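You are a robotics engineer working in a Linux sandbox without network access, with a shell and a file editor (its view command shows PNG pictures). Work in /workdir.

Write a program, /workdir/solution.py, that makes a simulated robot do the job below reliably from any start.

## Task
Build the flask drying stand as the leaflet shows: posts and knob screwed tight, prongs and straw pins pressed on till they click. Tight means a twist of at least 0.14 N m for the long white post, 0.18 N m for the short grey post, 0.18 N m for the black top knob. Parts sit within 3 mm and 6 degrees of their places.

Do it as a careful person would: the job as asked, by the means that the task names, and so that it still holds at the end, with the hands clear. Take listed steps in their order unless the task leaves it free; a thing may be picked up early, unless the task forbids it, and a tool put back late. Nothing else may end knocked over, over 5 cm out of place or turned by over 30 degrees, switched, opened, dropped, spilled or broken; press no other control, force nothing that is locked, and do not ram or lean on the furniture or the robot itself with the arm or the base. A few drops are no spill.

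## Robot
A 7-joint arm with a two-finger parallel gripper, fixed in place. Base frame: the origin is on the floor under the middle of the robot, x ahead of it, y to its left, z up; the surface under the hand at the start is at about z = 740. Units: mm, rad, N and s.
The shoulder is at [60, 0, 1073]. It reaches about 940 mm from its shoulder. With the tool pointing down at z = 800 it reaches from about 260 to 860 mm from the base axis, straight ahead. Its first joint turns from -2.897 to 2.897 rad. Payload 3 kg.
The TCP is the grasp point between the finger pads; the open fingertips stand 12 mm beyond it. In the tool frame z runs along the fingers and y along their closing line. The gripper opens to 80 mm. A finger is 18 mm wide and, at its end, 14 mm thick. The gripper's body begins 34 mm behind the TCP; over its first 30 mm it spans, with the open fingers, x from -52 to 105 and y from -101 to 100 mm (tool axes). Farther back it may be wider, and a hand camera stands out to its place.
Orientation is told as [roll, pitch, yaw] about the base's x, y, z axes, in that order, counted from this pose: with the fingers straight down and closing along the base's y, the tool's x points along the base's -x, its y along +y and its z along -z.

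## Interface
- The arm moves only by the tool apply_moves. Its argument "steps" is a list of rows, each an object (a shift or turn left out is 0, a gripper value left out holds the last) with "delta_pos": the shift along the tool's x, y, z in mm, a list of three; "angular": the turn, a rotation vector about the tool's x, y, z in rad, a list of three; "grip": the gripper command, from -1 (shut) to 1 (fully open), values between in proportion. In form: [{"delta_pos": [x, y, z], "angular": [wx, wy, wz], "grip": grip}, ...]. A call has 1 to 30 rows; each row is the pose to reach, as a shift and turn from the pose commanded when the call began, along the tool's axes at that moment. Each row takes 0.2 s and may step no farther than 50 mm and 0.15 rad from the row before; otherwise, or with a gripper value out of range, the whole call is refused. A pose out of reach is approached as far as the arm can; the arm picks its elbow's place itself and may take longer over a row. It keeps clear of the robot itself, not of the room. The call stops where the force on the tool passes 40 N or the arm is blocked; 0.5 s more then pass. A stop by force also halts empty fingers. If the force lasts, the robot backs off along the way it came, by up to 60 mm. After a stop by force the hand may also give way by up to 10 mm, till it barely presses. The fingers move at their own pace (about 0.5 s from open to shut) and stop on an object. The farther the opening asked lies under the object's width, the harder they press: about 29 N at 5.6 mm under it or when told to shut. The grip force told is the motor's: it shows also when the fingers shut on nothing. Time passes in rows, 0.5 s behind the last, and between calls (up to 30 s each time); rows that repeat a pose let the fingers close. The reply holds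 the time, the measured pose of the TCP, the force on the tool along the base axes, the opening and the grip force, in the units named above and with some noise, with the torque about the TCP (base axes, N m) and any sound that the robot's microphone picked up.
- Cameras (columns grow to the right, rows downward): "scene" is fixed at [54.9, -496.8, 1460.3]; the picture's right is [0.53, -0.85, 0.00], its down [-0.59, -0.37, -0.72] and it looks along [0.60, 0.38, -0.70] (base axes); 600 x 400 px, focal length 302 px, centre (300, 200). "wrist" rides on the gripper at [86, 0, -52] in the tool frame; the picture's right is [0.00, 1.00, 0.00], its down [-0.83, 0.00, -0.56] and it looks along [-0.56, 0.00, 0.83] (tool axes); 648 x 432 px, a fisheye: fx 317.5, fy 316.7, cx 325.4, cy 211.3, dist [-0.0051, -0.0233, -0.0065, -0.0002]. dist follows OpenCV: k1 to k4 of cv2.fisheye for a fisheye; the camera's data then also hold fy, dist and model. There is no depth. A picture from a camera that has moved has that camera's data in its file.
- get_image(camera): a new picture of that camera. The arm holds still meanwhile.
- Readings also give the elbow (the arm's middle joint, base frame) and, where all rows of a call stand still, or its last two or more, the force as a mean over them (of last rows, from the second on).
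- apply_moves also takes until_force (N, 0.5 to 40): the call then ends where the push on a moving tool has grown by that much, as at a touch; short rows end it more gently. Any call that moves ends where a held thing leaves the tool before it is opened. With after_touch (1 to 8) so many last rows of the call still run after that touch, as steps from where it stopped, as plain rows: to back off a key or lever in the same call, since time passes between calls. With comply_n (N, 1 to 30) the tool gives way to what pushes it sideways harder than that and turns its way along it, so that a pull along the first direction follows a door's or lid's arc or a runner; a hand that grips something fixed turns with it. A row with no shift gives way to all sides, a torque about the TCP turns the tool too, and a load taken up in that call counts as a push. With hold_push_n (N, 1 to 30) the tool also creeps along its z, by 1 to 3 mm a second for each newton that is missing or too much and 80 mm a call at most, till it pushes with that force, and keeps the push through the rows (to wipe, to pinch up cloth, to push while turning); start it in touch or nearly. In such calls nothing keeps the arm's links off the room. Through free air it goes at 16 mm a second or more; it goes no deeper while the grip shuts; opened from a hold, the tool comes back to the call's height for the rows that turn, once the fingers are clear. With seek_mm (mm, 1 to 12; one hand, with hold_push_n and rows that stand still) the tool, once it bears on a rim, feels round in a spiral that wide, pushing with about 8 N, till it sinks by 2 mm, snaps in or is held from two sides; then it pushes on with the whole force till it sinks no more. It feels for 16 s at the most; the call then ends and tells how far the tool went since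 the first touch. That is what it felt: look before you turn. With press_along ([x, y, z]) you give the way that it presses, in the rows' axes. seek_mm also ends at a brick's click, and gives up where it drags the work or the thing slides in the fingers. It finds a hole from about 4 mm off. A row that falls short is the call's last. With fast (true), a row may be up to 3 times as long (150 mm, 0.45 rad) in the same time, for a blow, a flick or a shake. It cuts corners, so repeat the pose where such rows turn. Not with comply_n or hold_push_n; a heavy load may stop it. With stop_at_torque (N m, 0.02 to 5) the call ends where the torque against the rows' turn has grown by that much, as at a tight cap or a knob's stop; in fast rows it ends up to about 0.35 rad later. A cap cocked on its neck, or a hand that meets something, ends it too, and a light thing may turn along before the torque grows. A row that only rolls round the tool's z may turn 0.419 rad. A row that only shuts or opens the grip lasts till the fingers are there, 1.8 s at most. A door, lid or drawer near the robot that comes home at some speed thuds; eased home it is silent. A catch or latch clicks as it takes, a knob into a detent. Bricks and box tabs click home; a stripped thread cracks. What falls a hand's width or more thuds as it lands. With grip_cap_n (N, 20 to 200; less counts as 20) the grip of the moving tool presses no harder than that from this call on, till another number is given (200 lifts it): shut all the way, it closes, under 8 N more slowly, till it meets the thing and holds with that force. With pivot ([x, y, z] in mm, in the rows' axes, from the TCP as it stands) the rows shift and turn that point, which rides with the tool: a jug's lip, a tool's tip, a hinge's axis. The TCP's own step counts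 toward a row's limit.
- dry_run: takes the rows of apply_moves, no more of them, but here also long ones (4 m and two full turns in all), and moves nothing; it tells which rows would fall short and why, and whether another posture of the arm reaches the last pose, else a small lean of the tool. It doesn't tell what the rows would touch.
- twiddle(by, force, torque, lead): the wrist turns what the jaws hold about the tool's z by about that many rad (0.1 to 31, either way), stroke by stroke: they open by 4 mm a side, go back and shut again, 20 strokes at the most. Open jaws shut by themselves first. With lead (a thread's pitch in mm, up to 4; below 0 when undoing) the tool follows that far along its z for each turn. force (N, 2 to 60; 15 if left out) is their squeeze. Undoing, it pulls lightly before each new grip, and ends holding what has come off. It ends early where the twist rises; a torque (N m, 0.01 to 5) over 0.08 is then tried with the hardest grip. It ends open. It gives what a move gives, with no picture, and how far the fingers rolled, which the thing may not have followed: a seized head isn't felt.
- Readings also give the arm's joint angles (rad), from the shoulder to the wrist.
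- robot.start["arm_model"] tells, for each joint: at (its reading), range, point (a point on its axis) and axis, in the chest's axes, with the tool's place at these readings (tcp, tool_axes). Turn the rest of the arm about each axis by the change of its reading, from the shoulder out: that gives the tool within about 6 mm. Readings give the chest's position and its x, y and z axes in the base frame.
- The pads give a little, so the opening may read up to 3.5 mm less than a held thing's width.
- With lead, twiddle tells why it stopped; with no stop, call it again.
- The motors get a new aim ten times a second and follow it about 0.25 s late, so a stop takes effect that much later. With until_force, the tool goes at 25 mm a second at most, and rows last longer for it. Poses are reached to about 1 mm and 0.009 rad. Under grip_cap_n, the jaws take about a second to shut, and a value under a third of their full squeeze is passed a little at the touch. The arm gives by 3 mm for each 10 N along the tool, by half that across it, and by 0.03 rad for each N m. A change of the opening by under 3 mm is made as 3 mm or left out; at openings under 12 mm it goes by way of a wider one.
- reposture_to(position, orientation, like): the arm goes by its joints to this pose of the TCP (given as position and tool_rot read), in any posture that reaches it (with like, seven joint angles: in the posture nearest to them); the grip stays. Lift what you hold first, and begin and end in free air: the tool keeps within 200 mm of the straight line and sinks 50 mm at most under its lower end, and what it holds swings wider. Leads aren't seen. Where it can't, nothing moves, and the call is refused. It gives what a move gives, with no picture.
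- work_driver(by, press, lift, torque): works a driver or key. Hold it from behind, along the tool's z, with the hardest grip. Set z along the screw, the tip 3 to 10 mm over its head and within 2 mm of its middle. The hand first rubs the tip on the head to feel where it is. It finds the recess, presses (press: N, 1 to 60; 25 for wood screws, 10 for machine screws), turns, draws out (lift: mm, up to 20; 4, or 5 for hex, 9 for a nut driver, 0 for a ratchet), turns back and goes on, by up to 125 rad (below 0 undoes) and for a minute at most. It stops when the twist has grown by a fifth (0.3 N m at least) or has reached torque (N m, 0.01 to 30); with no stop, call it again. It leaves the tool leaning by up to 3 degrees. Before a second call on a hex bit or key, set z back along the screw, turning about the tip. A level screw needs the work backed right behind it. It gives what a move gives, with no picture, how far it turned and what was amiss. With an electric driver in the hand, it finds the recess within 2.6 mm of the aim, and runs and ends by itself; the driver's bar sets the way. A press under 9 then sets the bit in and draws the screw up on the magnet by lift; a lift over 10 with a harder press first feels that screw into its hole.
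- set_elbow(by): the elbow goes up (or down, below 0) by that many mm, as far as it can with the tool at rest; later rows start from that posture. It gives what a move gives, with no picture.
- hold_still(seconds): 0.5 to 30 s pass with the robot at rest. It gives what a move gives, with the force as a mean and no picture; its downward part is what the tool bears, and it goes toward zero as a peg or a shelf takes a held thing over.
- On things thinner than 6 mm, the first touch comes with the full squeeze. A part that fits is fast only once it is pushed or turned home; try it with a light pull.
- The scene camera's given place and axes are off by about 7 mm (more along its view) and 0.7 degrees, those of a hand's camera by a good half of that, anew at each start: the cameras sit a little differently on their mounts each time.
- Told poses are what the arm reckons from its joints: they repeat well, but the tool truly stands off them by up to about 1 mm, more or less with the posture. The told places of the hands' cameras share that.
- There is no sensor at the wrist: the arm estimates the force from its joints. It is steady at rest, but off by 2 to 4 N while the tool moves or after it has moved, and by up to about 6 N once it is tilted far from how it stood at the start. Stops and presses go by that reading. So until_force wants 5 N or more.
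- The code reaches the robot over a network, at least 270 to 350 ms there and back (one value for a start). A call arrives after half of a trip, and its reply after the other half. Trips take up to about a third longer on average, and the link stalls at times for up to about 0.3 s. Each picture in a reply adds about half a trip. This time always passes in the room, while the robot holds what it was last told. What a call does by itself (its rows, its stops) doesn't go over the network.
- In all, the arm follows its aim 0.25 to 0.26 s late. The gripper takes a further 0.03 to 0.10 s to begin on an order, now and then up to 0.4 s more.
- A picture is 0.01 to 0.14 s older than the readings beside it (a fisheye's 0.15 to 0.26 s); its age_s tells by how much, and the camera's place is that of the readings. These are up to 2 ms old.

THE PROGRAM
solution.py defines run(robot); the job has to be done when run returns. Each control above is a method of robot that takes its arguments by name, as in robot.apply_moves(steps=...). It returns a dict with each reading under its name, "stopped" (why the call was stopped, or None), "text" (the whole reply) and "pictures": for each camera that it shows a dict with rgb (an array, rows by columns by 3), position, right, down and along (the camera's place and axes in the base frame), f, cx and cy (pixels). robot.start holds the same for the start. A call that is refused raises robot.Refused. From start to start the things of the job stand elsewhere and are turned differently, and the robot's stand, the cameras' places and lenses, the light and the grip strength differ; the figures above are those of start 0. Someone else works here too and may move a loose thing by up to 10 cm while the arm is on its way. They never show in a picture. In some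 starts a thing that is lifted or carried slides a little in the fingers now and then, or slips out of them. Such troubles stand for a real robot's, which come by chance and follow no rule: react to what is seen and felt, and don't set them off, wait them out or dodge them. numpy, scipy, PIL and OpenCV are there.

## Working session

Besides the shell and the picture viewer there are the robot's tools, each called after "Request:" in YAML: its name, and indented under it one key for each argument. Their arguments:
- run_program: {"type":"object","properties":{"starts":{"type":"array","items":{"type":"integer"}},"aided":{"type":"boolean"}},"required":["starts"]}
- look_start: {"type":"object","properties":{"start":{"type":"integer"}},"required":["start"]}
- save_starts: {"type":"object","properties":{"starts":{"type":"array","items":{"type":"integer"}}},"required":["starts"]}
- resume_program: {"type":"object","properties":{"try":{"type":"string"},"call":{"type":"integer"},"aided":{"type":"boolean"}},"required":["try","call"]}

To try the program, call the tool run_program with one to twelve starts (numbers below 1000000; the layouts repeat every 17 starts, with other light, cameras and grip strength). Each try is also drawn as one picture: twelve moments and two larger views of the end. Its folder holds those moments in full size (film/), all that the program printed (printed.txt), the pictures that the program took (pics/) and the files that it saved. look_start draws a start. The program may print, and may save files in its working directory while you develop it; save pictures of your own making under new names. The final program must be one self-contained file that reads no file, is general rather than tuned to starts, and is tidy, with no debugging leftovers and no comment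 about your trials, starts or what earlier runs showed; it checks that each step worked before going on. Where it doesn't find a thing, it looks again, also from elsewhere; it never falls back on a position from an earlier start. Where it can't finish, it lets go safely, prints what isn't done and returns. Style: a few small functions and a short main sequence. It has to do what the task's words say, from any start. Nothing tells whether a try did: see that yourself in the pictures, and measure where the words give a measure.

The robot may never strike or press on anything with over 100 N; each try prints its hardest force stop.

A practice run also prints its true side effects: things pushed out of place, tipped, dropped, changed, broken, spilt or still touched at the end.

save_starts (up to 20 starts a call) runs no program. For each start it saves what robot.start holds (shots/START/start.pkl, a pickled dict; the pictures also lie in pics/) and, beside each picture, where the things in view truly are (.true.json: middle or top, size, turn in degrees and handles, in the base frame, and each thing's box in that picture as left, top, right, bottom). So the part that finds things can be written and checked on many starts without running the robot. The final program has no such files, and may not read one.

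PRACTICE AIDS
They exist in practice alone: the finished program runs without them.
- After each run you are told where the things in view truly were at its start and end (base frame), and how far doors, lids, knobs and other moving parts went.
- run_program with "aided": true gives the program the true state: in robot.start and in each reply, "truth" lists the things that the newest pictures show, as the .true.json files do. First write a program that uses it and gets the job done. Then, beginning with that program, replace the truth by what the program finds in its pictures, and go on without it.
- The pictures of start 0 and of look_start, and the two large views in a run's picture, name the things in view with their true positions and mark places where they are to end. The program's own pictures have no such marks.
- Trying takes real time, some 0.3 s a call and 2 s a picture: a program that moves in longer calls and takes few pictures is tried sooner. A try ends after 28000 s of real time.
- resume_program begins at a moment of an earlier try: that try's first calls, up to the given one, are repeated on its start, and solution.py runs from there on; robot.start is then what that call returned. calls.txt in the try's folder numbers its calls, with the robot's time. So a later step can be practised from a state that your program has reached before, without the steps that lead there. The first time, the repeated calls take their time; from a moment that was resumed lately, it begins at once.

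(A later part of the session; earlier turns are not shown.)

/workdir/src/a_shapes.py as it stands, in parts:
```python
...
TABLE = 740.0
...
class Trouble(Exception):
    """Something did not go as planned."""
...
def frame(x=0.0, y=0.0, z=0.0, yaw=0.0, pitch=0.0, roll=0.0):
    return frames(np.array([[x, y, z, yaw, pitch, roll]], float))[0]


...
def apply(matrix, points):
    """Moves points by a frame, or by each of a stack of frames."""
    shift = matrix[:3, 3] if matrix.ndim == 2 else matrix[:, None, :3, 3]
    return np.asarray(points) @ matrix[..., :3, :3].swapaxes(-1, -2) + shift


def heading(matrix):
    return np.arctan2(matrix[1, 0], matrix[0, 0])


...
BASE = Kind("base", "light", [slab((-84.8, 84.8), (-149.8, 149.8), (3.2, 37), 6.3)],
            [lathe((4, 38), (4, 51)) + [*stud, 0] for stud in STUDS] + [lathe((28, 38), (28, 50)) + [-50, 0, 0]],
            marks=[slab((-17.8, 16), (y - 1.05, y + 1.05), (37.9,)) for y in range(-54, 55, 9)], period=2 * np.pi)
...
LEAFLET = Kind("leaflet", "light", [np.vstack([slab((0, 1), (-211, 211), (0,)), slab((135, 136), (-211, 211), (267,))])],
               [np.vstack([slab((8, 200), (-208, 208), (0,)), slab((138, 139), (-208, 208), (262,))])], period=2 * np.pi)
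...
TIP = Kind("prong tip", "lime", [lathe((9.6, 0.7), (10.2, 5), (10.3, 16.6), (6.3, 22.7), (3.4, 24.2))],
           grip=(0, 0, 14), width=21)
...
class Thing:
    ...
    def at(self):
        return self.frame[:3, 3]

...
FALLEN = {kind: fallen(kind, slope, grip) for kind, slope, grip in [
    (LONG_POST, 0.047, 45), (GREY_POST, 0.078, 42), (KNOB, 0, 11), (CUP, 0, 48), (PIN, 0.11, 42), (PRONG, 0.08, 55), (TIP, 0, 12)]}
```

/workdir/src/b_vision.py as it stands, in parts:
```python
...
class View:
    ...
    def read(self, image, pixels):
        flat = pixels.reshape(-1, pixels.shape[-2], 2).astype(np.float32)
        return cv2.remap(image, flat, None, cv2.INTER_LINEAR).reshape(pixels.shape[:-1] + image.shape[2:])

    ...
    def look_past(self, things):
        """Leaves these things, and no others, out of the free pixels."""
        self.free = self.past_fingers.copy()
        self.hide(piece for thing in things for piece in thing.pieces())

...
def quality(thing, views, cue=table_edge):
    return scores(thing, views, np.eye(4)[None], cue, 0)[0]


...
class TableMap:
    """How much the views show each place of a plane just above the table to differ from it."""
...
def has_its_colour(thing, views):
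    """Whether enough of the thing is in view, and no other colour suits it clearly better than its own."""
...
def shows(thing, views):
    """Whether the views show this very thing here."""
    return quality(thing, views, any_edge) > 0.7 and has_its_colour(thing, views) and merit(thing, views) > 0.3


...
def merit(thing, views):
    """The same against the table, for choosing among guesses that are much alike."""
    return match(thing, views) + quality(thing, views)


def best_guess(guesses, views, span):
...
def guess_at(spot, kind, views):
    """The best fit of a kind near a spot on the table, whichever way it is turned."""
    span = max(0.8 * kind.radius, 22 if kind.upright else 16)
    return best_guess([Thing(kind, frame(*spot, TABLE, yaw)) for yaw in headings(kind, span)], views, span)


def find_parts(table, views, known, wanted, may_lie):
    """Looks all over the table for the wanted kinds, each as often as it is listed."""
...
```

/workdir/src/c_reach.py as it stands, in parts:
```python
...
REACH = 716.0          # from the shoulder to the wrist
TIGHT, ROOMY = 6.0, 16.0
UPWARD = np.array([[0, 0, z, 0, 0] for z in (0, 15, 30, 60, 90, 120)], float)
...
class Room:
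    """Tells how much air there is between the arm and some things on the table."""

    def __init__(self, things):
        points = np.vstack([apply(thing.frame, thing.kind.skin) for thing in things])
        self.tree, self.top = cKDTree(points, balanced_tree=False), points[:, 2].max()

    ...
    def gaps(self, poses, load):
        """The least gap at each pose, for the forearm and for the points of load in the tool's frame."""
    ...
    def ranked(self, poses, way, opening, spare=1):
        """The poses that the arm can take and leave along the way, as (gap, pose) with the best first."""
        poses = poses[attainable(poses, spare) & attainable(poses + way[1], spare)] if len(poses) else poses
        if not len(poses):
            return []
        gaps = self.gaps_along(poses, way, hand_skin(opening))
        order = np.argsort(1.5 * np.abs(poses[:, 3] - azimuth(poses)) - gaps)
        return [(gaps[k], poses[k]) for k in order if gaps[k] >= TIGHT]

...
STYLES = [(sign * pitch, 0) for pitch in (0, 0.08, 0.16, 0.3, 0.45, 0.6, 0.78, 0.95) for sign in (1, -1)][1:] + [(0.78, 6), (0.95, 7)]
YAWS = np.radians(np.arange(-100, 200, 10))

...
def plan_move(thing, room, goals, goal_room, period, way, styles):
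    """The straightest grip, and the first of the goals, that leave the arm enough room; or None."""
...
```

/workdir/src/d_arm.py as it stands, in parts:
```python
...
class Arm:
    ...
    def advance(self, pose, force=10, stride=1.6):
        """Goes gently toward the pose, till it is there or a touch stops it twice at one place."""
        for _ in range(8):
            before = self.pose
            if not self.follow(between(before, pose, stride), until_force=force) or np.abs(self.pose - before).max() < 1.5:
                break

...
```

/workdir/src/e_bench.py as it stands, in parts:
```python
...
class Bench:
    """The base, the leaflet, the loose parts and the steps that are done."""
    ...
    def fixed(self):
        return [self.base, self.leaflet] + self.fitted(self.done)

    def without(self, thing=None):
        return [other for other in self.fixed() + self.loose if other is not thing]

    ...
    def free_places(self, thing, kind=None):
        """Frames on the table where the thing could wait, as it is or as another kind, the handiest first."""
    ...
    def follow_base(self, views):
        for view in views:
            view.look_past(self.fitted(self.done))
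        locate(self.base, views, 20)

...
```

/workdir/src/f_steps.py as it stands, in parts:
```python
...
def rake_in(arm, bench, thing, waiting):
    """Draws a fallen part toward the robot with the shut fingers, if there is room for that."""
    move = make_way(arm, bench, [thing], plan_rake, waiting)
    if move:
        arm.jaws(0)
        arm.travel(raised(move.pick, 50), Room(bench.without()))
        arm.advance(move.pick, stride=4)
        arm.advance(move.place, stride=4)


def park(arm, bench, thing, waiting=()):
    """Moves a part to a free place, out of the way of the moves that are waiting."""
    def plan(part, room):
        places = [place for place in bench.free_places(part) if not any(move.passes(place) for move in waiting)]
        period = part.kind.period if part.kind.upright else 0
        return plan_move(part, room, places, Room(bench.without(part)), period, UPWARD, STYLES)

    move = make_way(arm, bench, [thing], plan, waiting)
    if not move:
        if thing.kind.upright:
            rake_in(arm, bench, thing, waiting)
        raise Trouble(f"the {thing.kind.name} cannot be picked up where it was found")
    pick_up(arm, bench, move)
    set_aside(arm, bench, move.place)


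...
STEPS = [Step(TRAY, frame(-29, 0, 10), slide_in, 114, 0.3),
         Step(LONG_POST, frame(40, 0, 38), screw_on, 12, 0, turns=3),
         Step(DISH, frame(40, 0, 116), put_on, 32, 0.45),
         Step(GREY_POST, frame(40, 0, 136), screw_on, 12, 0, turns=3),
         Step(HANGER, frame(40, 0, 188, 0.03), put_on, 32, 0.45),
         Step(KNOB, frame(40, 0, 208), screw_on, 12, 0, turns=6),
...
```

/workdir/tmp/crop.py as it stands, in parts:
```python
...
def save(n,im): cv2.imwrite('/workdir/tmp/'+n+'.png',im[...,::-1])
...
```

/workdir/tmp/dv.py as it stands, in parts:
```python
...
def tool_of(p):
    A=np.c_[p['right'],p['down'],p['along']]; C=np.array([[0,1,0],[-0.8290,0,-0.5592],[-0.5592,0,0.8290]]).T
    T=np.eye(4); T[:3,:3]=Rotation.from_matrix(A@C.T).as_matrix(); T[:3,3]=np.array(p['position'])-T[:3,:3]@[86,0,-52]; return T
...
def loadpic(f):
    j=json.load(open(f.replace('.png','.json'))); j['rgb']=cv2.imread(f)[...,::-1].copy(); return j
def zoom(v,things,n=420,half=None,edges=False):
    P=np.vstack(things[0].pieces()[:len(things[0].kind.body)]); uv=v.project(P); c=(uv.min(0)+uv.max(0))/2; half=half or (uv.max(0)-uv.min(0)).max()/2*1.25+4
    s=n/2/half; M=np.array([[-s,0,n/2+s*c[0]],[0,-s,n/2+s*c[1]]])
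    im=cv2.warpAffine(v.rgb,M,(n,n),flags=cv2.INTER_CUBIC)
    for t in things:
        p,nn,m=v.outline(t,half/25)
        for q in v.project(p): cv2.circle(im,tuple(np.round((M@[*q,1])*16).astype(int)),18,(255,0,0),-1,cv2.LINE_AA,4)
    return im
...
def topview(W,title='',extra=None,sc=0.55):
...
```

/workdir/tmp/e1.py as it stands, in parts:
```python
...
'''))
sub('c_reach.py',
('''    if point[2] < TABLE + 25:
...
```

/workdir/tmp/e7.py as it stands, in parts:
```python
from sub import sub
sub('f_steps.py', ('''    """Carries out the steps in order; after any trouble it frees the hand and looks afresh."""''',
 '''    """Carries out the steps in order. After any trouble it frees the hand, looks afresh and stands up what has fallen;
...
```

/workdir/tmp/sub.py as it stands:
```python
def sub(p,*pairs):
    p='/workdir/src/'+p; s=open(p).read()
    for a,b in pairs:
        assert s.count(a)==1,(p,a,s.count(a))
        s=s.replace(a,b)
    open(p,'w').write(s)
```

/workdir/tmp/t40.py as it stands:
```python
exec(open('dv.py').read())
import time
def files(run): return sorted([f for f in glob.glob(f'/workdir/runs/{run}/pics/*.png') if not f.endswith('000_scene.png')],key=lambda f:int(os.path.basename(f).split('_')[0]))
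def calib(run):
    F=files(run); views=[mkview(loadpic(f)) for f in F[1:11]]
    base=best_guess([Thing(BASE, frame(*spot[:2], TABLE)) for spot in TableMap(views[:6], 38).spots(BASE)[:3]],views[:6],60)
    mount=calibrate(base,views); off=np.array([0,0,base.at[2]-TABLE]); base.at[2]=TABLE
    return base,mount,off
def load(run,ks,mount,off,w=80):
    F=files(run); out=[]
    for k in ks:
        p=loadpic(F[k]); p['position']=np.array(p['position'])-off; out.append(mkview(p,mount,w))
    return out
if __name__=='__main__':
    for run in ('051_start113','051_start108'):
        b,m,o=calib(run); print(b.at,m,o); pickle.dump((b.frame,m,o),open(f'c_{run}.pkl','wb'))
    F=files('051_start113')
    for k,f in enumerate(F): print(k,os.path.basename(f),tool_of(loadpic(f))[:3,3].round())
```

Request:
run_program:
  starts: [114,115,116,117,118,119,120,121,122,123]

```text
start 114: the program ran to its end; ended at 1161 s after 631 calls; force stops 0; side effects: none; picture: runs/053_start114/film.png
truly, at the start (base frame, mm): white drip tray middle [406.0, 0.0, 750.0], turned -8.0 degrees; green prong tip middle [529.0, 244.0, 752.0], turned 124.0 degrees; green prong tip middle [575.0, 262.0, 752.0], turned -164.0 degrees; green prong tip middle [865.0, -247.0, 752.0], turned -109.0 degrees; green prong tip middle [535.0, -277.0, 752.0], turned -104.0 degrees; brush cup middle [438.0, 403.0, 776.0], turned 156.0 degrees; green lid dish middle [563.0, -148.0, 750.0], turned -105.0 degrees; seal hanger middle [380.0, -273.0, 750.0], turned -110.0 degrees; flask prong middle [592.0, 386.0, 809.0], turned -57.0 degrees; flask prong middle [849.0, 273.0, 809.0], turned 43.0 degrees; flask prong middle [785.0, -221.0, 809.0], turned 120.0 degrees; flask prong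 middle [749.0, -300.0, 809.0], turned -120.0 degrees; straw pin middle [635.0, 273.0, 790.0], turned -86.0 degrees; straw pin middle [697.0, 403.0, 790.0], turned -115.0 degrees; long white post middle [736.0, -154.0, 795.0], turned 52.0 degrees; short grey post middle [551.0, 101.0, 782.0], turned 8.0 degrees
truly, at the end (base frame, mm): white drip tray middle [684.0, 79.0, 758.0], turned -90.0 degrees; green prong tip middle [680.0, 192.0, 918.0], turned 115.0 degrees; green prong tip middle [770.0, 191.0, 918.0], turned -106.0 degrees; green prong tip middle [770.0, -32.0, 918.0], turned 75.0 degrees; green prong tip middle [680.0, -32.0, 918.0], turned -67.0 degrees; brush cup middle [675.0, 80.0, 814.0], turned 106.0 degrees; green lid dish middle [765.0, 80.0, 866.0], turned -92.0 degrees; seal hanger middle [753.0, 79.0, 938.0], turned -89.0 degrees; flask prong middle [681.0, 192.0, 848.0], turned -106.0 degrees; flask prong middle [771.0, 192.0, 848.0], turned -90.0 degrees; flask prong middle [770.0, -32.0, 848.0], turned 175.0 degrees; flask prong middle [680.0, -32.0, 848.0], turned -81.0 degrees; straw pin middle [667.0, 24.0, 828.0], turned -87.0 degrees; straw pin middle [667.0, 136.0, 828.0], turned 151.0 degrees; long white post middle [765.0, 80.0, 833.0], turned -30.0 degrees; short grey post middle [765.0, 80.0, 918.0], turned -29.0 degrees
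The stand is built.

start 115: the program ran to its end; ended at 1891 s after 944 calls; force stops 0; side effects: none; picture: runs/053_start115/film.png
truly, at the start (base frame, mm): white drip tray middle [357.0, 454.0, 750.0], turned 133.0 degrees; green prong tip middle [604.0, 56.0, 752.0], turned 149.0 degrees; green prong tip middle [627.0, 336.0, 752.0], turned -63.0 degrees; green prong tip middle [747.0, -104.0, 752.0], turned -69.0 degrees; green prong tip middle [553.0, -264.0, 752.0], turned -32.0 degrees; brush cup middle [566.0, 530.0, 776.0], turned -121.0 degrees; green lid dish middle [478.0, 146.0, 750.0], turned 163.0 degrees; seal hanger middle [534.0, -376.0, 750.0], turned 10.0 degrees; flask prong middle [807.0, 368.0, 809.0], turned -168.0 degrees; flask prong middle [771.0, 287.0, 809.0], turned 45.0 degrees; flask prong middle [680.0, -171.0, 809.0], turned -80.0 degrees; flask prong middle [593.0, -82.0, 809.0], turned -99.0 degrees; straw pin middle [603.0, 230.0, 790.0], turned -94.0 degrees; straw pin middle [853.0, 297.0, 790.0], turned -86.0 degrees; long white post middle [854.0, 6.0, 795.0], turned 26.0 degrees; short grey post middle [832.0, -382.0, 782.0], turned -99.0 degrees
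truly, at the end (base frame, mm): white drip tray middle [684.0, 80.0, 758.0], turned -90.0 degrees; green prong tip middle [770.0, -31.0, 918.0], turned -49.0 degrees; green prong tip middle [770.0, 192.0, 918.0], turned -91.0 degrees; green prong tip middle [775.0, -81.0, 752.0], turned -7.0 degrees; green prong tip middle [680.0, -32.0, 918.0], turned 3.0 degrees; brush cup middle [675.0, 80.0, 814.0], turned -171.0 degrees; green lid dish middle [765.0, 80.0, 866.0], turned 151.0 degrees; seal hanger middle [770.0, 91.0, 938.0], turned 151.0 degrees; flask prong middle [770.0, 192.0, 848.0], turned 50.0 degrees; flask prong middle [680.0, 192.0, 848.0], turned 9.0 degrees; flask prong middle [770.0, -32.0, 848.0], turned 12.0 degrees; flask prong middle [680.0, -32.0, 848.0], turned -73.0 degrees; straw pin middle [667.0, 24.0, 828.0], turned -63.0 degrees; straw pin middle [667.0, 136.0, 828.0], turned 158.0 degrees; long white post middle [765.0, 80.0, 833.0], turned 32.0 degrees; short grey post middle [765.0, 80.0, 918.0], turned 174.0 degrees
Setback: the prong tip slipped out of the fingers.
Setback: the prong tip cannot be picked up where it was found.
Setback: the prong tip cannot be picked up where it was found.
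Setback: the prong tip cannot be picked up where it was found.
Setback: the prong tip cannot be picked up where it was found.
Setback: the prong tip is not where it was.
Setback: the prong tip cannot be picked up where it was found.
Setback: the prong tip cannot be picked up where it was found.
Setback: the prong tip cannot be picked up where it was found.
Setback: the prong tip cannot be picked up where it was found.
Setback: no prong tip is to be seen.
Setback: the prong tip cannot be picked up where it was found.
Setback: the prong tip cannot be picked up where it was found.
Setback: the prong tip cannot be picked up where it was found.
Setback: the prong tip cannot be picked up where it was found.
Setback: no prong tip is to be seen.
Not done: prong tip.

start 116: the program ran to its end; ended at 1142 s after 642 calls; force stops 0; side effects: none; picture: runs/053_start116/film.png
truly, at the start (base frame, mm): white drip tray middle [485.0, 339.0, 750.0], turned 179.0 degrees; green prong tip middle [625.0, 313.0, 752.0], turned 158.0 degrees; green prong tip middle [534.0, 100.0, 752.0], turned 5.0 degrees; green prong tip middle [597.0, -390.0, 752.0], turned -71.0 degrees; green prong tip middle [506.0, -249.0, 752.0], turned 77.0 degrees; brush cup middle [773.0, 315.0, 776.0], turned 12.0 degrees; green lid dish middle [714.0, -393.0, 750.0], turned -30.0 degrees; seal hanger middle [465.0, -62.0, 750.0], turned 14.0 degrees; flask prong middle [400.0, 115.0, 809.0], turned 113.0 degrees; flask prong middle [597.0, 202.0, 809.0], turned 166.0 degrees; flask prong middle [857.0, -125.0, 809.0], turned -177.0 degrees; flask prong middle [872.0, -391.0, 809.0], turned -156.0 degrees; straw pin middle [649.0, 203.0, 790.0], turned -119.0 degrees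; straw pin middle [810.0, 201.0, 790.0], turned -120.0 degrees; long white post middle [614.0, -274.0, 795.0], turned 79.0 degrees; short grey post middle [725.0, -268.0, 782.0], turned -171.0 degrees
truly, at the end (base frame, mm): white drip tray middle [681.0, -20.0, 758.0], turned -90.0 degrees; green prong tip middle [680.0, 93.0, 918.0], turned 140.0 degrees; green prong tip middle [770.0, 92.0, 918.0], turned 50.0 degrees; green prong tip middle [680.0, -131.0, 918.0], turned -47.0 degrees; green prong tip middle [771.0, -131.0, 918.0], turned 44.0 degrees; brush cup middle [675.0, -20.0, 814.0], turned 16.0 degrees; green lid dish middle [765.0, -19.0, 866.0], turned 0.0 degrees; seal hanger middle [753.0, -20.0, 938.0], turned -90.0 degrees; flask prong middle [681.0, -131.0, 848.0], turned 113.0 degrees; flask prong middle [770.0, 93.0, 848.0], turned -158.0 degrees; flask prong middle [771.0, -131.0, 848.0], turned -18.0 degrees; flask prong middle [680.0, 93.0, 848.0], turned -141.0 degrees; straw pin middle [667.0, -76.0, 828.0], turned 103.0 degrees; straw pin middle [667.0, 37.0, 828.0], turned 178.0 degrees; long white post middle [765.0, -19.0, 833.0], turned 104.0 degrees; short grey post middle [765.0, -19.0, 918.0], turned -176.0 degrees
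The stand is built.

start 117: the program ran to its end; ended at 1107 s after 632 calls; force stops 0; side effects: none; picture: runs/053_start117/film.png
truly, at the start (base frame, mm): white drip tray middle [414.0, 188.0, 750.0], turned 81.0 degrees; green prong tip middle [624.0, 336.0, 752.0], turned -116.0 degrees; green prong tip middle [782.0, 400.0, 752.0], turned -164.0 degrees; green prong tip middle [760.0, -346.0, 752.0], turned -14.0 degrees; green prong tip middle [327.0, -115.0, 752.0], turned 122.0 degrees; brush cup middle [602.0, 467.0, 776.0], turned -40.0 degrees; green lid dish middle [505.0, -422.0, 750.0], turned -66.0 degrees; seal hanger middle [442.0, -106.0, 750.0], turned 142.0 degrees; flask prong middle [830.0, 377.0, 809.0], turned 5.0 degrees; flask prong middle [836.0, 288.0, 809.0], turned -59.0 degrees; flask prong middle [628.0, -251.0, 809.0], turned 47.0 degrees; flask prong middle [721.0, -257.0, 809.0], turned -4.0 degrees; straw pin middle [620.0, 281.0, 790.0], turned -66.0 degrees; straw pin middle [721.0, 320.0, 790.0], turned -80.0 degrees; long white post middle [743.0, -200.0, 795.0], turned 71.0 degrees; short grey post middle [744.0, -123.0, 782.0], turned -88.0 degrees
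truly, at the end (base frame, mm): white drip tray middle [684.0, 79.0, 758.0], turned -90.0 degrees; green prong tip middle [770.0, 192.0, 918.0], turned -121.0 degrees; green prong tip middle [681.0, 192.0, 918.0], turned 45.0 degrees; green prong tip middle [770.0, -32.0, 918.0], turned 50.0 degrees; green prong tip middle [680.0, -32.0, 918.0], turned 123.0 degrees; brush cup middle [675.0, 81.0, 814.0], turned -83.0 degrees; green lid dish middle [766.0, 80.0, 866.0], turned -17.0 degrees; seal hanger middle [771.0, 70.0, 938.0], turned 30.0 degrees; flask prong middle [680.0, 192.0, 848.0], turned -54.0 degrees; flask prong middle [770.0, 192.0, 848.0], turned 157.0 degrees; flask prong middle [680.0, -32.0, 848.0], turned 89.0 degrees; flask prong middle [770.0, -32.0, 848.0], turned 94.0 degrees; straw pin middle [667.0, 24.0, 828.0], turned -42.0 degrees; straw pin middle [668.0, 136.0, 828.0], turned -152.0 degrees; long white post middle [765.0, 80.0, 833.0], turned 44.0 degrees; short grey post middle [765.0, 80.0, 918.0], turned -57.0 degrees
The stand is built.

start 118: the program ran to its end; ended at 1214 s after 651 calls; force stops 0; side effects: none; picture: runs/053_start118/film.png
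truly, at the start (base frame, mm): white drip tray middle [455.0, 222.0, 750.0], turned 115.0 degrees; green prong tip middle [554.0, 82.0, 752.0], turned 1.0 degrees; green prong tip middle [707.0, 258.0, 752.0], turned -6.0 degrees; green prong tip middle [722.0, -433.0, 752.0], turned -106.0 degrees; green prong tip middle [758.0, -218.0, 752.0], turned 31.0 degrees; brush cup middle [619.0, 348.0, 776.0], turned -136.0 degrees; green lid dish middle [464.0, -33.0, 750.0], turned 110.0 degrees; seal hanger middle [632.0, -281.0, 750.0], turned 1.0 degrees; flask prong middle [695.0, 340.0, 809.0], turned -161.0 degrees; flask prong middle [637.0, 240.0, 809.0], turned 5.0 degrees; flask prong middle [853.0, -50.0, 809.0], turned -20.0 degrees; flask prong middle [553.0, -132.0, 809.0], turned -122.0 degrees; straw pin middle [611.0, 178.0, 790.0], turned -84.0 degrees; straw pin middle [710.0, 202.0, 790.0], turned -86.0 degrees; long white post middle [846.0, -351.0, 795.0], turned -74.0 degrees; short grey post middle [469.0, -255.0, 782.0], turned -48.0 degrees
truly, at the end (base frame, mm): white drip tray middle [684.0, -19.0, 758.0], turned -90.0 degrees; green prong tip middle [680.0, -132.0, 918.0], turned -10.0 degrees; green prong tip middle [770.0, 92.0, 918.0], turned 18.0 degrees; green prong tip middle [680.0, 92.0, 918.0], turned -67.0 degrees; green prong tip middle [770.0, -131.0, 918.0], turned 58.0 degrees; brush cup middle [675.0, -20.0, 814.0], turned -120.0 degrees; green lid dish middle [766.0, -19.0, 866.0], turned 103.0 degrees; seal hanger middle [771.0, -30.0, 938.0], turned 32.0 degrees; flask prong middle [680.0, 92.0, 848.0], turned 148.0 degrees; flask prong middle [770.0, 92.0, 848.0], turned 40.0 degrees; flask prong middle [770.0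, -132.0, 848.0], turned 54.0 degrees; flask prong middle [680.0, -132.0, 848.0], turned -87.0 degrees; straw pin middle [667.0, -76.0, 828.0], turned 40.0 degrees; straw pin middle [667.0, 37.0, 828.0], turned -142.0 degrees; long white post middle [765.0, -20.0, 833.0], turned -172.0 degrees; short grey post middle [765.0, -20.0, 918.0], turned 3.0 degrees
The stand is built.

start 119: the program ran to its end; ended at 1248 s after 677 calls; force stops 0; side effects: none; picture: runs/053_start119/film.png
truly, at the start (base frame, mm): white drip tray middle [501.0, 343.0, 750.0], turned 53.0 degrees; green prong tip middle [877.0, 295.0, 752.0], turned -163.0 degrees; green prong tip middle [721.0, 297.0, 752.0], turned -58.0 degrees; green prong tip middle [649.0, -300.0, 752.0], turned 76.0 degrees; green prong tip middle [548.0, 51.0, 752.0], turned 33.0 degrees; brush cup middle [781.0, 181.0, 776.0], turned 166.0 degrees; green lid dish middle [539.0, -73.0, 750.0], turned -103.0 degrees; seal hanger middle [741.0, -319.0, 750.0], turned 48.0 degrees; flask prong middle [578.0, 171.0, 809.0], turned 19.0 degrees; flask prong middle [787.0, 279.0, 809.0], turned 68.0 degrees; flask prong middle [539.0, -266.0, 809.0], turned 100.0 degrees; flask prong middle [487.0, -398.0, 809.0], turned 78.0 degrees; straw pin middle [671.0, 197.0, 790.0], turned -56.0 degrees; straw pin middle [718.0, 249.0, 790.0], turned -124.0 degrees; long white post middle [624.0, -440.0, 795.0], turned 20.0 degrees; short grey post middle [650.0, -210.0, 782.0], turned -50.0 degrees
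truly, at the end (base frame, mm): white drip tray middle [684.0, -20.0, 758.0], turned -90.0 degrees; green prong tip middle [680.0, 92.0, 918.0], turned 105.0 degrees; green prong tip middle [770.0, 92.0, 918.0], turned -24.0 degrees; green prong tip middle [770.0, -132.0, 918.0], turned 43.0 degrees; green prong tip middle [680.0, -132.0, 918.0], turned -149.0 degrees; brush cup middle [675.0, -20.0, 814.0], turned 100.0 degrees; green lid dish middle [765.0, -20.0, 866.0], turned -107.0 degrees; seal hanger middle [771.0, -10.0, 938.0], turned 145.0 degrees; flask prong middle [680.0, -132.0, 848.0], turned 19.0 degrees; flask prong middle [770.0, 92.0, 848.0], turned 104.0 degrees; flask prong middle [770.0, -132.0, 848.0], turned -160.0 degrees; flask prong middle [680.0, 92.0, 848.0], turned 100.0 degrees; straw pin middle [667.0, 36.0, 828.0], turned -152.0 degrees; straw pin middle [667.0, -76.0, 828.0], turned 117.0 degrees; long white post middle [765.0, -20.0, 833.0], turned 57.0 degrees; short grey post middle [765.0, -20.0, 918.0], turned 9.0 degrees
Setback: the prong tip is not where it was.
The stand is built.

start 120: the program ran to its end; ended at 1373 s after 755 calls; force stops 0; side effects: none; picture: runs/053_start120/film.png
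truly, at the start (base frame, mm): white drip tray middle [453.0, 302.0, 750.0], turned 62.0 degrees; green prong tip middle [585.0, 50.0, 752.0], turned -109.0 degrees; green prong tip middle [615.0, 481.0, 752.0], turned -41.0 degrees; green prong tip middle [706.0, -247.0, 752.0], turned -160.0 degrees; brush cup middle [607.0, 541.0, 776.0], turned 95.0 degrees; green lid dish middle [556.0, -157.0, 750.0], turned 163.0 degrees; seal hanger middle [739.0, -352.0, 750.0], turned 68.0 degrees; flask prong middle [894.0, 384.0, 809.0], turned 13.0 degrees; flask prong middle [481.0, 501.0, 809.0], turned -121.0 degrees; flask prong middle [586.0, -286.0, 809.0], turned -57.0 degrees; flask prong middle [710.0, -116.0, 809.0], turned 102.0 degrees; straw pin middle [801.0, 307.0, 790.0], turned -115.0 degrees; straw pin middle [676.0, 319.0, 790.0], turned -78.0 degrees; long white post middle [827.0, -354.0, 795.0], turned 80.0 degrees; short grey post middle [597.0, -15.0, 782.0], turned -132.0 degrees; black top knob middle [760.0, -196.0, 751.0], turned 59.0 degrees
truly, at the end (base frame, mm): white drip tray middle [684.0, 80.0, 758.0], turned -90.0 degrees; green prong tip middle [681.0, 192.0, 918.0], turned -96.0 degrees; green prong tip middle [771.0, 192.0, 918.0], turned -23.0 degrees; green prong tip middle [681.0, -32.0, 918.0], turned -132.0 degrees; green prong tip middle [771.0, -32.0, 918.0], turned 43.0 degrees; brush cup middle [676.0, 81.0, 814.0], turned -33.0 degrees; green lid dish middle [766.0, 80.0, 866.0], turned -98.0 degrees; seal hanger middle [772.0, 70.0, 938.0], turned 33.0 degrees; flask prong middle [681.0, 192.0, 848.0], turned 117.0 degrees; flask prong middle [771.0, 192.0, 848.0], turned -115.0 degrees; flask prong middle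 [681.0, -32.0, 848.0], turned -12.0 degrees; flask prong middle [771.0, -32.0, 848.0], turned -172.0 degrees; straw pin middle [668.0, 136.0, 828.0], turned -178.0 degrees; straw pin middle [668.0, 24.0, 828.0], turned -53.0 degrees; long white post middle [766.0, 80.0, 833.0], turned -39.0 degrees; short grey post middle [766.0, 80.0, 918.0], turned -159.0 degrees
Setback: the lid dish is not where it was.
The stand is built.

start 121: the program ran to its end; ended at 1664 s after 729 calls; force stops 0; side effects: none; picture: runs/053_start121/film.png
truly, at the start (base frame, mm): white drip tray middle [512.0, 319.0, 750.0], turned -81.0 degrees; green prong tip middle [499.0, 217.0, 752.0], turned -31.0 degrees; green prong tip middle [476.0, 514.0, 752.0], turned -85.0 degrees; green prong tip middle [738.0, -110.0, 752.0], turned 140.0 degrees; green prong tip middle [851.0, -205.0, 752.0], turned 14.0 degrees; brush cup middle [686.0, 497.0, 776.0], turned -89.0 degrees; green lid dish middle [510.0, -225.0, 750.0], turned -92.0 degrees; seal hanger middle [634.0, -302.0, 750.0], turned 114.0 degrees; flask prong middle [860.0, -26.0, 809.0], turned -15.0 degrees; flask prong middle [804.0, 307.0, 809.0], turned 61.0 degrees; flask prong middle [528.0, 147.0, 809.0], turned -61.0 degrees; flask prong middle [896.0, -277.0, 809.0], turned 29.0 degrees; straw pin middle [658.0, 273.0, 790.0], turned -103.0 degrees; straw pin middle [713.0, 307.0, 790.0], turned -63.0 degrees; long white post middle [600.0, -151.0, 795.0], turned 146.0 degrees; short grey post middle [829.0, -392.0, 782.0], turned -36.0 degrees
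truly, at the end (base frame, mm): white drip tray middle [684.0, 81.0, 758.0], turned -90.0 degrees; green prong tip middle [499.0, 217.0, 752.0], turned -31.0 degrees; green prong tip middle [476.0, 514.0, 752.0], turned -85.0 degrees; green prong tip middle [738.0, -110.0, 752.0], turned 140.0 degrees; green prong tip middle [851.0, -205.0, 752.0], turned 14.0 degrees; brush cup middle [676.0, 81.0, 814.0], turned -119.0 degrees; green lid dish middle [766.0, 81.0, 866.0], turned -59.0 degrees; seal hanger middle [771.0, 90.0, 938.0], turned 151.0 degrees; flask prong middle [771.0, -32.0, 848.0], turned 63.0 degrees; flask prong middle [865.0, 198.0, 751.0], turned 180.0 degrees; flask prong middle [770.0, 192.0, 848.0], turned -22.0 degrees; flask prong middle [681.0, -32.0, 848.0], turned 84.0 degrees; straw pin middle [668.0, 24.0, 828.0], turned -79.0 degrees; straw pin middle [667.0, 136.0, 828.0], turned -123.0 degrees; long white post middle [765.0, 80.0, 833.0], turned 169.0 degrees; short grey post middle [765.0, 80.0, 918.0], turned -160.0 degrees
Setback: the brush cup is not where it was.
Setback: the straw pin slid in the fingers.
Setback: the flask prong slipped out of the fingers.
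Setback: the flask prong cannot be picked up where it was found.
Setback: the flask prong cannot be picked up where it was found.
Setback: the flask prong cannot be picked up where it was found.
Setback: the flask prong cannot be picked up where it was found.
Setback: no flask prong is to be seen.
Setback: the flask prong cannot be picked up where it was found.
Setback: the flask prong cannot be picked up where it was found.
Setback: the flask prong cannot be picked up where it was found.
Setback: the flask prong cannot be picked up where it was found.
Setback: no flask prong is to be seen.
Not done: flask prong, prong tip, prong tip, prong tip, prong tip.

start 122: the program ran to its end; ended at 1326 s after 706 calls; force stops 0; side effects: none; picture: runs/053_start122/film.png
truly, at the start (base frame, mm): white drip tray middle [405.0, 295.0, 750.0], turned -160.0 degrees; green prong tip middle [675.0, 394.0, 752.0], turned -154.0 degrees; green prong tip middle [851.0, 114.0, 752.0], turned -88.0 degrees; green prong tip middle [671.0, -416.0, 752.0], turned -147.0 degrees; green prong tip middle [536.0, -224.0, 752.0], turned 88.0 degrees; brush cup middle [823.0, 305.0, 776.0], turned -51.0 degrees; green lid dish middle [499.0, -88.0, 750.0], turned 103.0 degrees; seal hanger middle [754.0, -335.0, 750.0], turned -108.0 degrees; flask prong middle [656.0, 259.0, 809.0], turned 161.0 degrees; flask prong middle [634.0, 468.0, 809.0], turned -152.0 degrees; flask prong middle [732.0, -223.0, 809.0], turned 166.0 degrees; flask prong middle [616.0, -360.0, 809.0], turned 94.0 degrees; straw pin middle [856.0, 59.0, 790.0], turned -89.0 degrees; straw pin middle [762.0, 257.0, 790.0], turned -87.0 degrees; long white post middle [884.0, -311.0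, 795.0], turned 157.0 degrees; short grey post middle [591.0, -174.0, 782.0], turned -67.0 degrees
truly, at the end (base frame, mm): white drip tray middle [684.0, -20.0, 758.0], turned -90.0 degrees; green prong tip middle [681.0, 92.0, 918.0], turned -179.0 degrees; green prong tip middle [771.0, 92.0, 918.0], turned -19.0 degrees; green prong tip middle [680.0, -132.0, 918.0], turned -124.0 degrees; green prong tip middle [770.0, -133.0, 918.0], turned 53.0 degrees; brush cup middle [675.0, -20.0, 814.0], turned -115.0 degrees; green lid dish middle [766.0, -21.0, 866.0], turned 102.0 degrees; seal hanger middle [771.0, -11.0, 938.0], turned 150.0 degrees; flask prong middle [771.0, 92.0, 848.0], turned -166.0 degrees; flask prong middle [681.0, 92.0, 848.0], turned 146.0 degrees; flask prong middle [770.0, -132.0, 848.0], turned -106.0 degrees; flask prong middle [680.0, -132.0, 848.0], turned 147.0 degrees; straw pin middle [668.0, 36.0, 828.0], turned -143.0 degrees; straw pin middle [667.0, -76.0, 828.0], turned -69.0 degrees; long white post middle [766.0, -20.0, 833.0], turned 87.0 degrees; short grey post middle [766.0, -20.0, 918.0], turned -76.0 degrees
Setback: the straw pin slipped out of the fingers.
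Setback: the straw pin slid in the fingers.
The stand is built.

start 123: the program ran to its end; ended at 1173 s after 660 calls; force stops 0; side effects: none; picture: runs/053_start123/film.png
truly, at the start (base frame, mm): white drip tray middle [512.0, 102.0, 750.0], turned 118.0 degrees; green prong tip middle [718.0, 263.0, 752.0], turned -140.0 degrees; green prong tip middle [652.0, 280.0, 752.0], turned -82.0 degrees; green prong tip middle [762.0, -232.0, 752.0], turned -114.0 degrees; green prong tip middle [506.0, -144.0, 752.0], turned 90.0 degrees; brush cup middle [703.0, 373.0, 776.0], turned 17.0 degrees; green lid dish middle [359.0, -363.0, 750.0], turned 134.0 degrees; seal hanger middle [579.0, -377.0, 750.0], turned 30.0 degrees; flask prong middle [564.0, -39.0, 809.0], turned -3.0 degrees; flask prong middle [798.0, 275.0, 809.0], turned -78.0 degrees; flask prong middle [643.0, -233.0, 809.0], turned 159.0 degrees; flask prong middle [599.0, -147.0, 809.0], turned 89.0 degrees; straw pin middle [667.0, 232.0, 790.0], turned -85.0 degrees; straw pin middle [727.0, 208.0, 790.0], turned -101.0 degrees; long white post middle [561.0, -284.0, 795.0], turned -126.0 degrees; short grey post middle [356.0, -164.0, 782.0], turned -34.0 degrees
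truly, at the end (base frame, mm): white drip tray middle [684.0, -20.0, 758.0], turned -90.0 degrees; green prong tip middle [772.0, 91.0, 918.0], turned -106.0 degrees; green prong tip middle [682.0, 93.0, 918.0], turned -98.0 degrees; green prong tip middle [770.0, -132.0, 918.0], turned -86.0 degrees; green prong tip middle [680.0, -132.0, 918.0], turned 92.0 degrees; brush cup middle [676.0, -19.0, 814.0], turned -15.0 degrees; green lid dish middle [766.0, -20.0, 866.0], turned 172.0 degrees; seal hanger middle [770.0, -31.0, 938.0], turned 20.0 degrees; flask prong middle [682.0, 92.0, 848.0], turned -8.0 degrees; flask prong middle [772.0, 92.0, 848.0], turned -43.0 degrees; flask prong middle [770.0, -132.0, 848.0], turned 120.0 degrees; flask prong middle [680.0, -132.0, 848.0], turned 113.0 degrees; straw pin middle [669.0, 36.0, 828.0], turned -151.0 degrees; straw pin middle [668.0, -76.0, 828.0], turned -75.0 degrees; long white post middle [766.0, -20.0, 833.0], turned -138.0 degrees; short grey post middle [766.0, -20.0, 918.0], turned -34.0 degrees
Setback: the drip tray slipped out of the fingers.
The stand is built.
```

```bash
cd /workdir/tmp; cat > e2.py <<'E'
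from sub import sub
sub('c_reach.py',
('TIGHT, ROOMY = 6.0, 16.0','CRAMPED, TIGHT, ROOMY = 2.0, 6.0, 16.0'),
('''    def __init__(self, things):
        points = np.vstack([apply(thing.frame, thing.kind.skin) for thing in things])
''','''    def __init__(self, things, least=TIGHT):
        self.least = least
        points = np.vstack([apply(thing.frame, thing.kind.skin) for thing in things])
'''),
('for k in order if gaps[k] >= TIGHT]','for k in order if gaps[k] >= self.least]'),
('''YAWS = np.radians''','''EDGE_STYLES = [(sign * pitch, sign * 6) for pitch in (0, 0.16, 0.3, 0.45, 0.6) for sign in (1, -1)]
YAWS = np.radians'''))
sub('f_steps.py',
('''    """Draws a fallen part toward the robot with the shut fingers, if there is room for that."""''',
 '''    """Draws a fallen part toward the robot with the shut fingers; tells whether there was room for that."""'''),
('''        arm.advance(move.place, stride=4)
''','''        arm.advance(move.place, stride=4)
    return bool(move)
'''),
('''    """Moves a part to a free place, out of the way of the moves that are waiting."""
    def plan(part, room):
''','''    """Moves a part to a free place, out of the way of the moves that are waiting.

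    One that is hard to get at is raked in or, failing that, taken by the edge of the pads with little air to spare.
    """
    def plan(part, room, styles=STYLES):
'''),
('Room(bench.without(part)), period, UPWARD, STYLES)','Room(bench.without(part)), period, UPWARD, styles)'),
('''    if not move:
        if thing.kind.upright:
            rake_in(arm, bench, thing, waiting)
        raise Trouble(f"the {thing.kind.name} cannot''','''    if not move and not (thing.kind.upright and rake_in(arm, bench, thing, waiting)):
        move = plan(thing, Room(bench.without(thing), CRAMPED), STYLES + EDGE_STYLES)
    if not move:
        raise Trouble(f"the {thing.kind.name} cannot'''))
E
python e2.py; cat > t45.py <<'E'
exec(open('t40.py').read().replace("__name__=='__main__'","False"))
run=sys.argv[1]; done=int(sys.argv[2]); base,m,o=calib(run); n=len(files(run))
views=load(run,range(1,7),m,o)
for v in views: v.look_past([base])
b=Bench(); b.base=base; b.leaflet=best_guess([Thing(LEAFLET, base.frame @ frame(145, v)) for v in (-60, 0, 60)], views, 50); b.leaflet.at[2]=TABLE
b.done=STEPS[:done]; F=files(run)
ks=[k for k in range(n) if np.linalg.norm(tool_of(loadpic(F[k]))[:3,3]-[500,330,1081])<8]; print(ks)
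views=load(run,range(ks[-2],ks[-2]+6),m,o); b.follow_base(views)
for v in views: v.look_past(b.fixed())
b.table=TableMap(views,10); b.loose=find_parts(b.table,views,b.fixed(),[s.kind for s in STEPS[done:]],True)
print(b.base.at,b.leaflet.at,[(t.kind.name,bool(t.kind.upright),t.at,heading(t.frame)) for t in b.loose])
pickle.dump((b.base.frame,b.leaflet.frame,m,o,b.table.inland,[(t.kind.name+'_'*bool(t.kind.upright),t.frame) for t in b.loose]),open(f'w_{run}.pkl','wb'))
for t in b.loose:
  for least,styles in ((TIGHT,STYLES),(CRAMPED,STYLES+EDGE_STYLES)):
    t0=time.time(); mv=plan_move(t,Room(b.without(t),least),b.free_places(t),Room(b.without(t)),t.kind.period if t.kind.upright else 0,UPWARD,styles)
    print(t.kind.name,least,mv and (mv.style,mv.pick,mv.place,mv.gap),round(time.time()-t0,1))
save('a' if done>13 else 'b',topview(b.without(),run,sc=0.8))
E
timeout 200 python t45.py 053_start115 16 & timeout 200 python t45.py 053_start121 12; wait
```

```text
[1, 11, 83, 89, 95, 101, 107, 119, 125, 131, 137, 143, 157, 163, 169, 175, 181]
[724.16  80.38 740.  ] [904.26  80.23 740.  ] [('prong tip', True, array([773.02, -83.92, 740.  ]), np.float64(1.1851062808368602))]
prong tip 6.0 None 0.5
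prong tip 2.0 None 0.6
[1, 11, 49, 70, 86, 92, 98, 104, 110, 124, 130, 136, 142, 148]
[725.92  82.02 740.  ] [905.75  82.4  740.  ] [('prong tip', False, array([ 851.66, -203.06,  740.  ]), np.float64(0.0)), ('prong tip', False, array([498.86, 218.19, 740.  ]), np.float64(0.0)), ('prong tip', False, array([ 738.55, -108.43,  740.  ]), np.float64(0.0)), ('prong tip', False, array([475.48, 515.3 , 740.  ]), np.float64(0.0)), ('flask prong', True, array([844.23, 254.52, 740.  ]), np.float64(1.9567131566440537))]
prong tip 6.0 ((0.16, 0), array([ 851.66, -203.06,  755.28,    2.89,    0.16]), array([ 744.  , -212.  ,  755.28,   -0.3 ,    0.16]), np.float64(25.0)) 0.2
prong tip 2.0 ((0.16, 0), array([ 851.66, -203.06,  755.28,    2.89,    0.16]), array([ 744.  , -212.  ,  755.28,   -0.3 ,    0.16]), np.float64(25.0)) 0.2
prong tip 6.0 ((0, 0), array([498.86, 218.19, 754.  ,   0.46,   0.  ]), array([456.  , 244.  , 754.  ,   0.55,   0.  ]), np.float64(25.0)) 0.5
prong tip 2.0 ((0, 0), array([498.86, 218.19, 754.  ,   0.46,   0.  ]), array([456.  , 244.  , 754.  ,   0.55,   0.  ]), np.float64(25.0)) 0.4
prong tip 6.0 ((0.3, 0), array([ 738.55, -108.43,  756.12,   -1.38,    0.3 ]), array([ 744.  , -164.  ,  756.12,   -0.93,    0.3 ]), np.float64(14.419695618991309)) 3.0
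prong tip 2.0 ((0.3, 0), array([ 738.55, -108.43,  756.12,   -1.38,    0.3 ]), array([ 744.  , -164.  ,  756.12,   -0.93,    0.3 ]), np.float64(14.419695618991309)) 3.0
prong tip 6.0 ((0, 0), array([475.48, 515.3 , 754.  ,   0.89,   0.  ]), array([504.  , 484.  , 754.  ,   0.83,   0.  ]), np.float64(25.0)) 0.2
prong tip 2.0 ((0, 0), array([475.48, 515.3 , 754.  ,   0.89,   0.  ]), array([504.  , 484.  , 754.  ,   0.83,   0.  ]), np.float64(25.0)) 0.2
flask prong 6.0 None 0.0
flask prong 2.0 None 0.0
```

View /workdir/runs/053_start121/film.png

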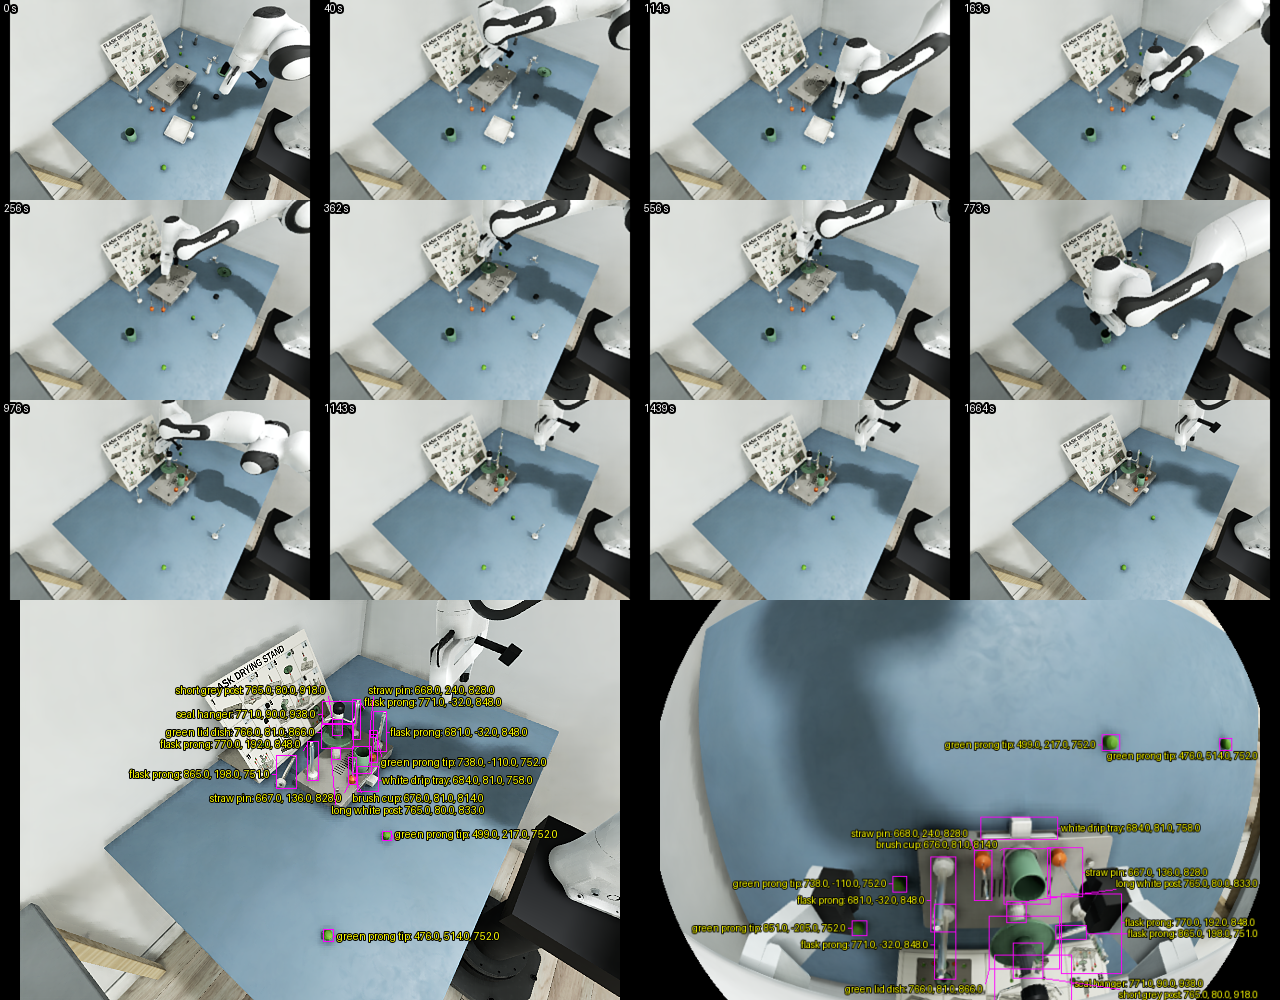

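```bash
cd /workdir/tmp; cat > t46.py <<'E'
exec(open('t40.py').read().replace("__name__=='__main__'","False"))
run='053_start115'; bf,lf,m,o,inl,loose=pickle.load(open(f'w_{run}.pkl','rb'))
b=Bench(); b.base=Thing(BASE,bf); b.leaflet=Thing(LEAFLET,lf); b.done=STEPS[:16]
class T: xs,ys,inland=TableMap.xs,TableMap.ys,inl
b.table=T
views=load(run,range(175,181),m,o)
for v in views: v.look_past(b.fixed())
st=guess_at((775,-81),TIP,views); ly=guess_at((775,-81),FALLEN[TIP],views)
for g in (st,ly): print(g.at,heading(g.frame),merit(g,views),shows(g,views),quality(g,views,any_edge),has_its_colour(g,views))
save('a',np.vstack([np.hstack([zoom(v,[g],220,25) for v in views]) for g in (st,ly)]))
t=Thing(TIP,frame(775,-81,740)); b.loose=[t]
for least,styles in ((TIGHT,STYLES),(CRAMPED,STYLES+EDGE_STYLES)):
    t0=time.time(); mv=plan_move(t,Room(b.without(t),least),b.free_places(t),Room(b.without(t)),0,UPWARD,styles)
    print(t.kind.name,least,mv and (mv.style,mv.pick,mv.place,mv.gap),round(time.time()-t0,1))
E
python t46.py
```

```text
[773.05 -82.8  740.  ] 0.0 0.842169664099629 True 0.886853391117643 True
[773.67 -83.4  740.  ] 2.0097720398670456 1.0839085964825383 True 0.8823119855458263 True
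prong tip 6.0 None 7.4
prong tip 2.0 ((-0.3, -6), array([775.37, -86.99, 756.12,   1.63,  -0.3 ]), array([ 763.9 , -168.39,  756.12,    0.82,   -0.3 ]), np.float64(3.7921486916421996)) 14.0
```

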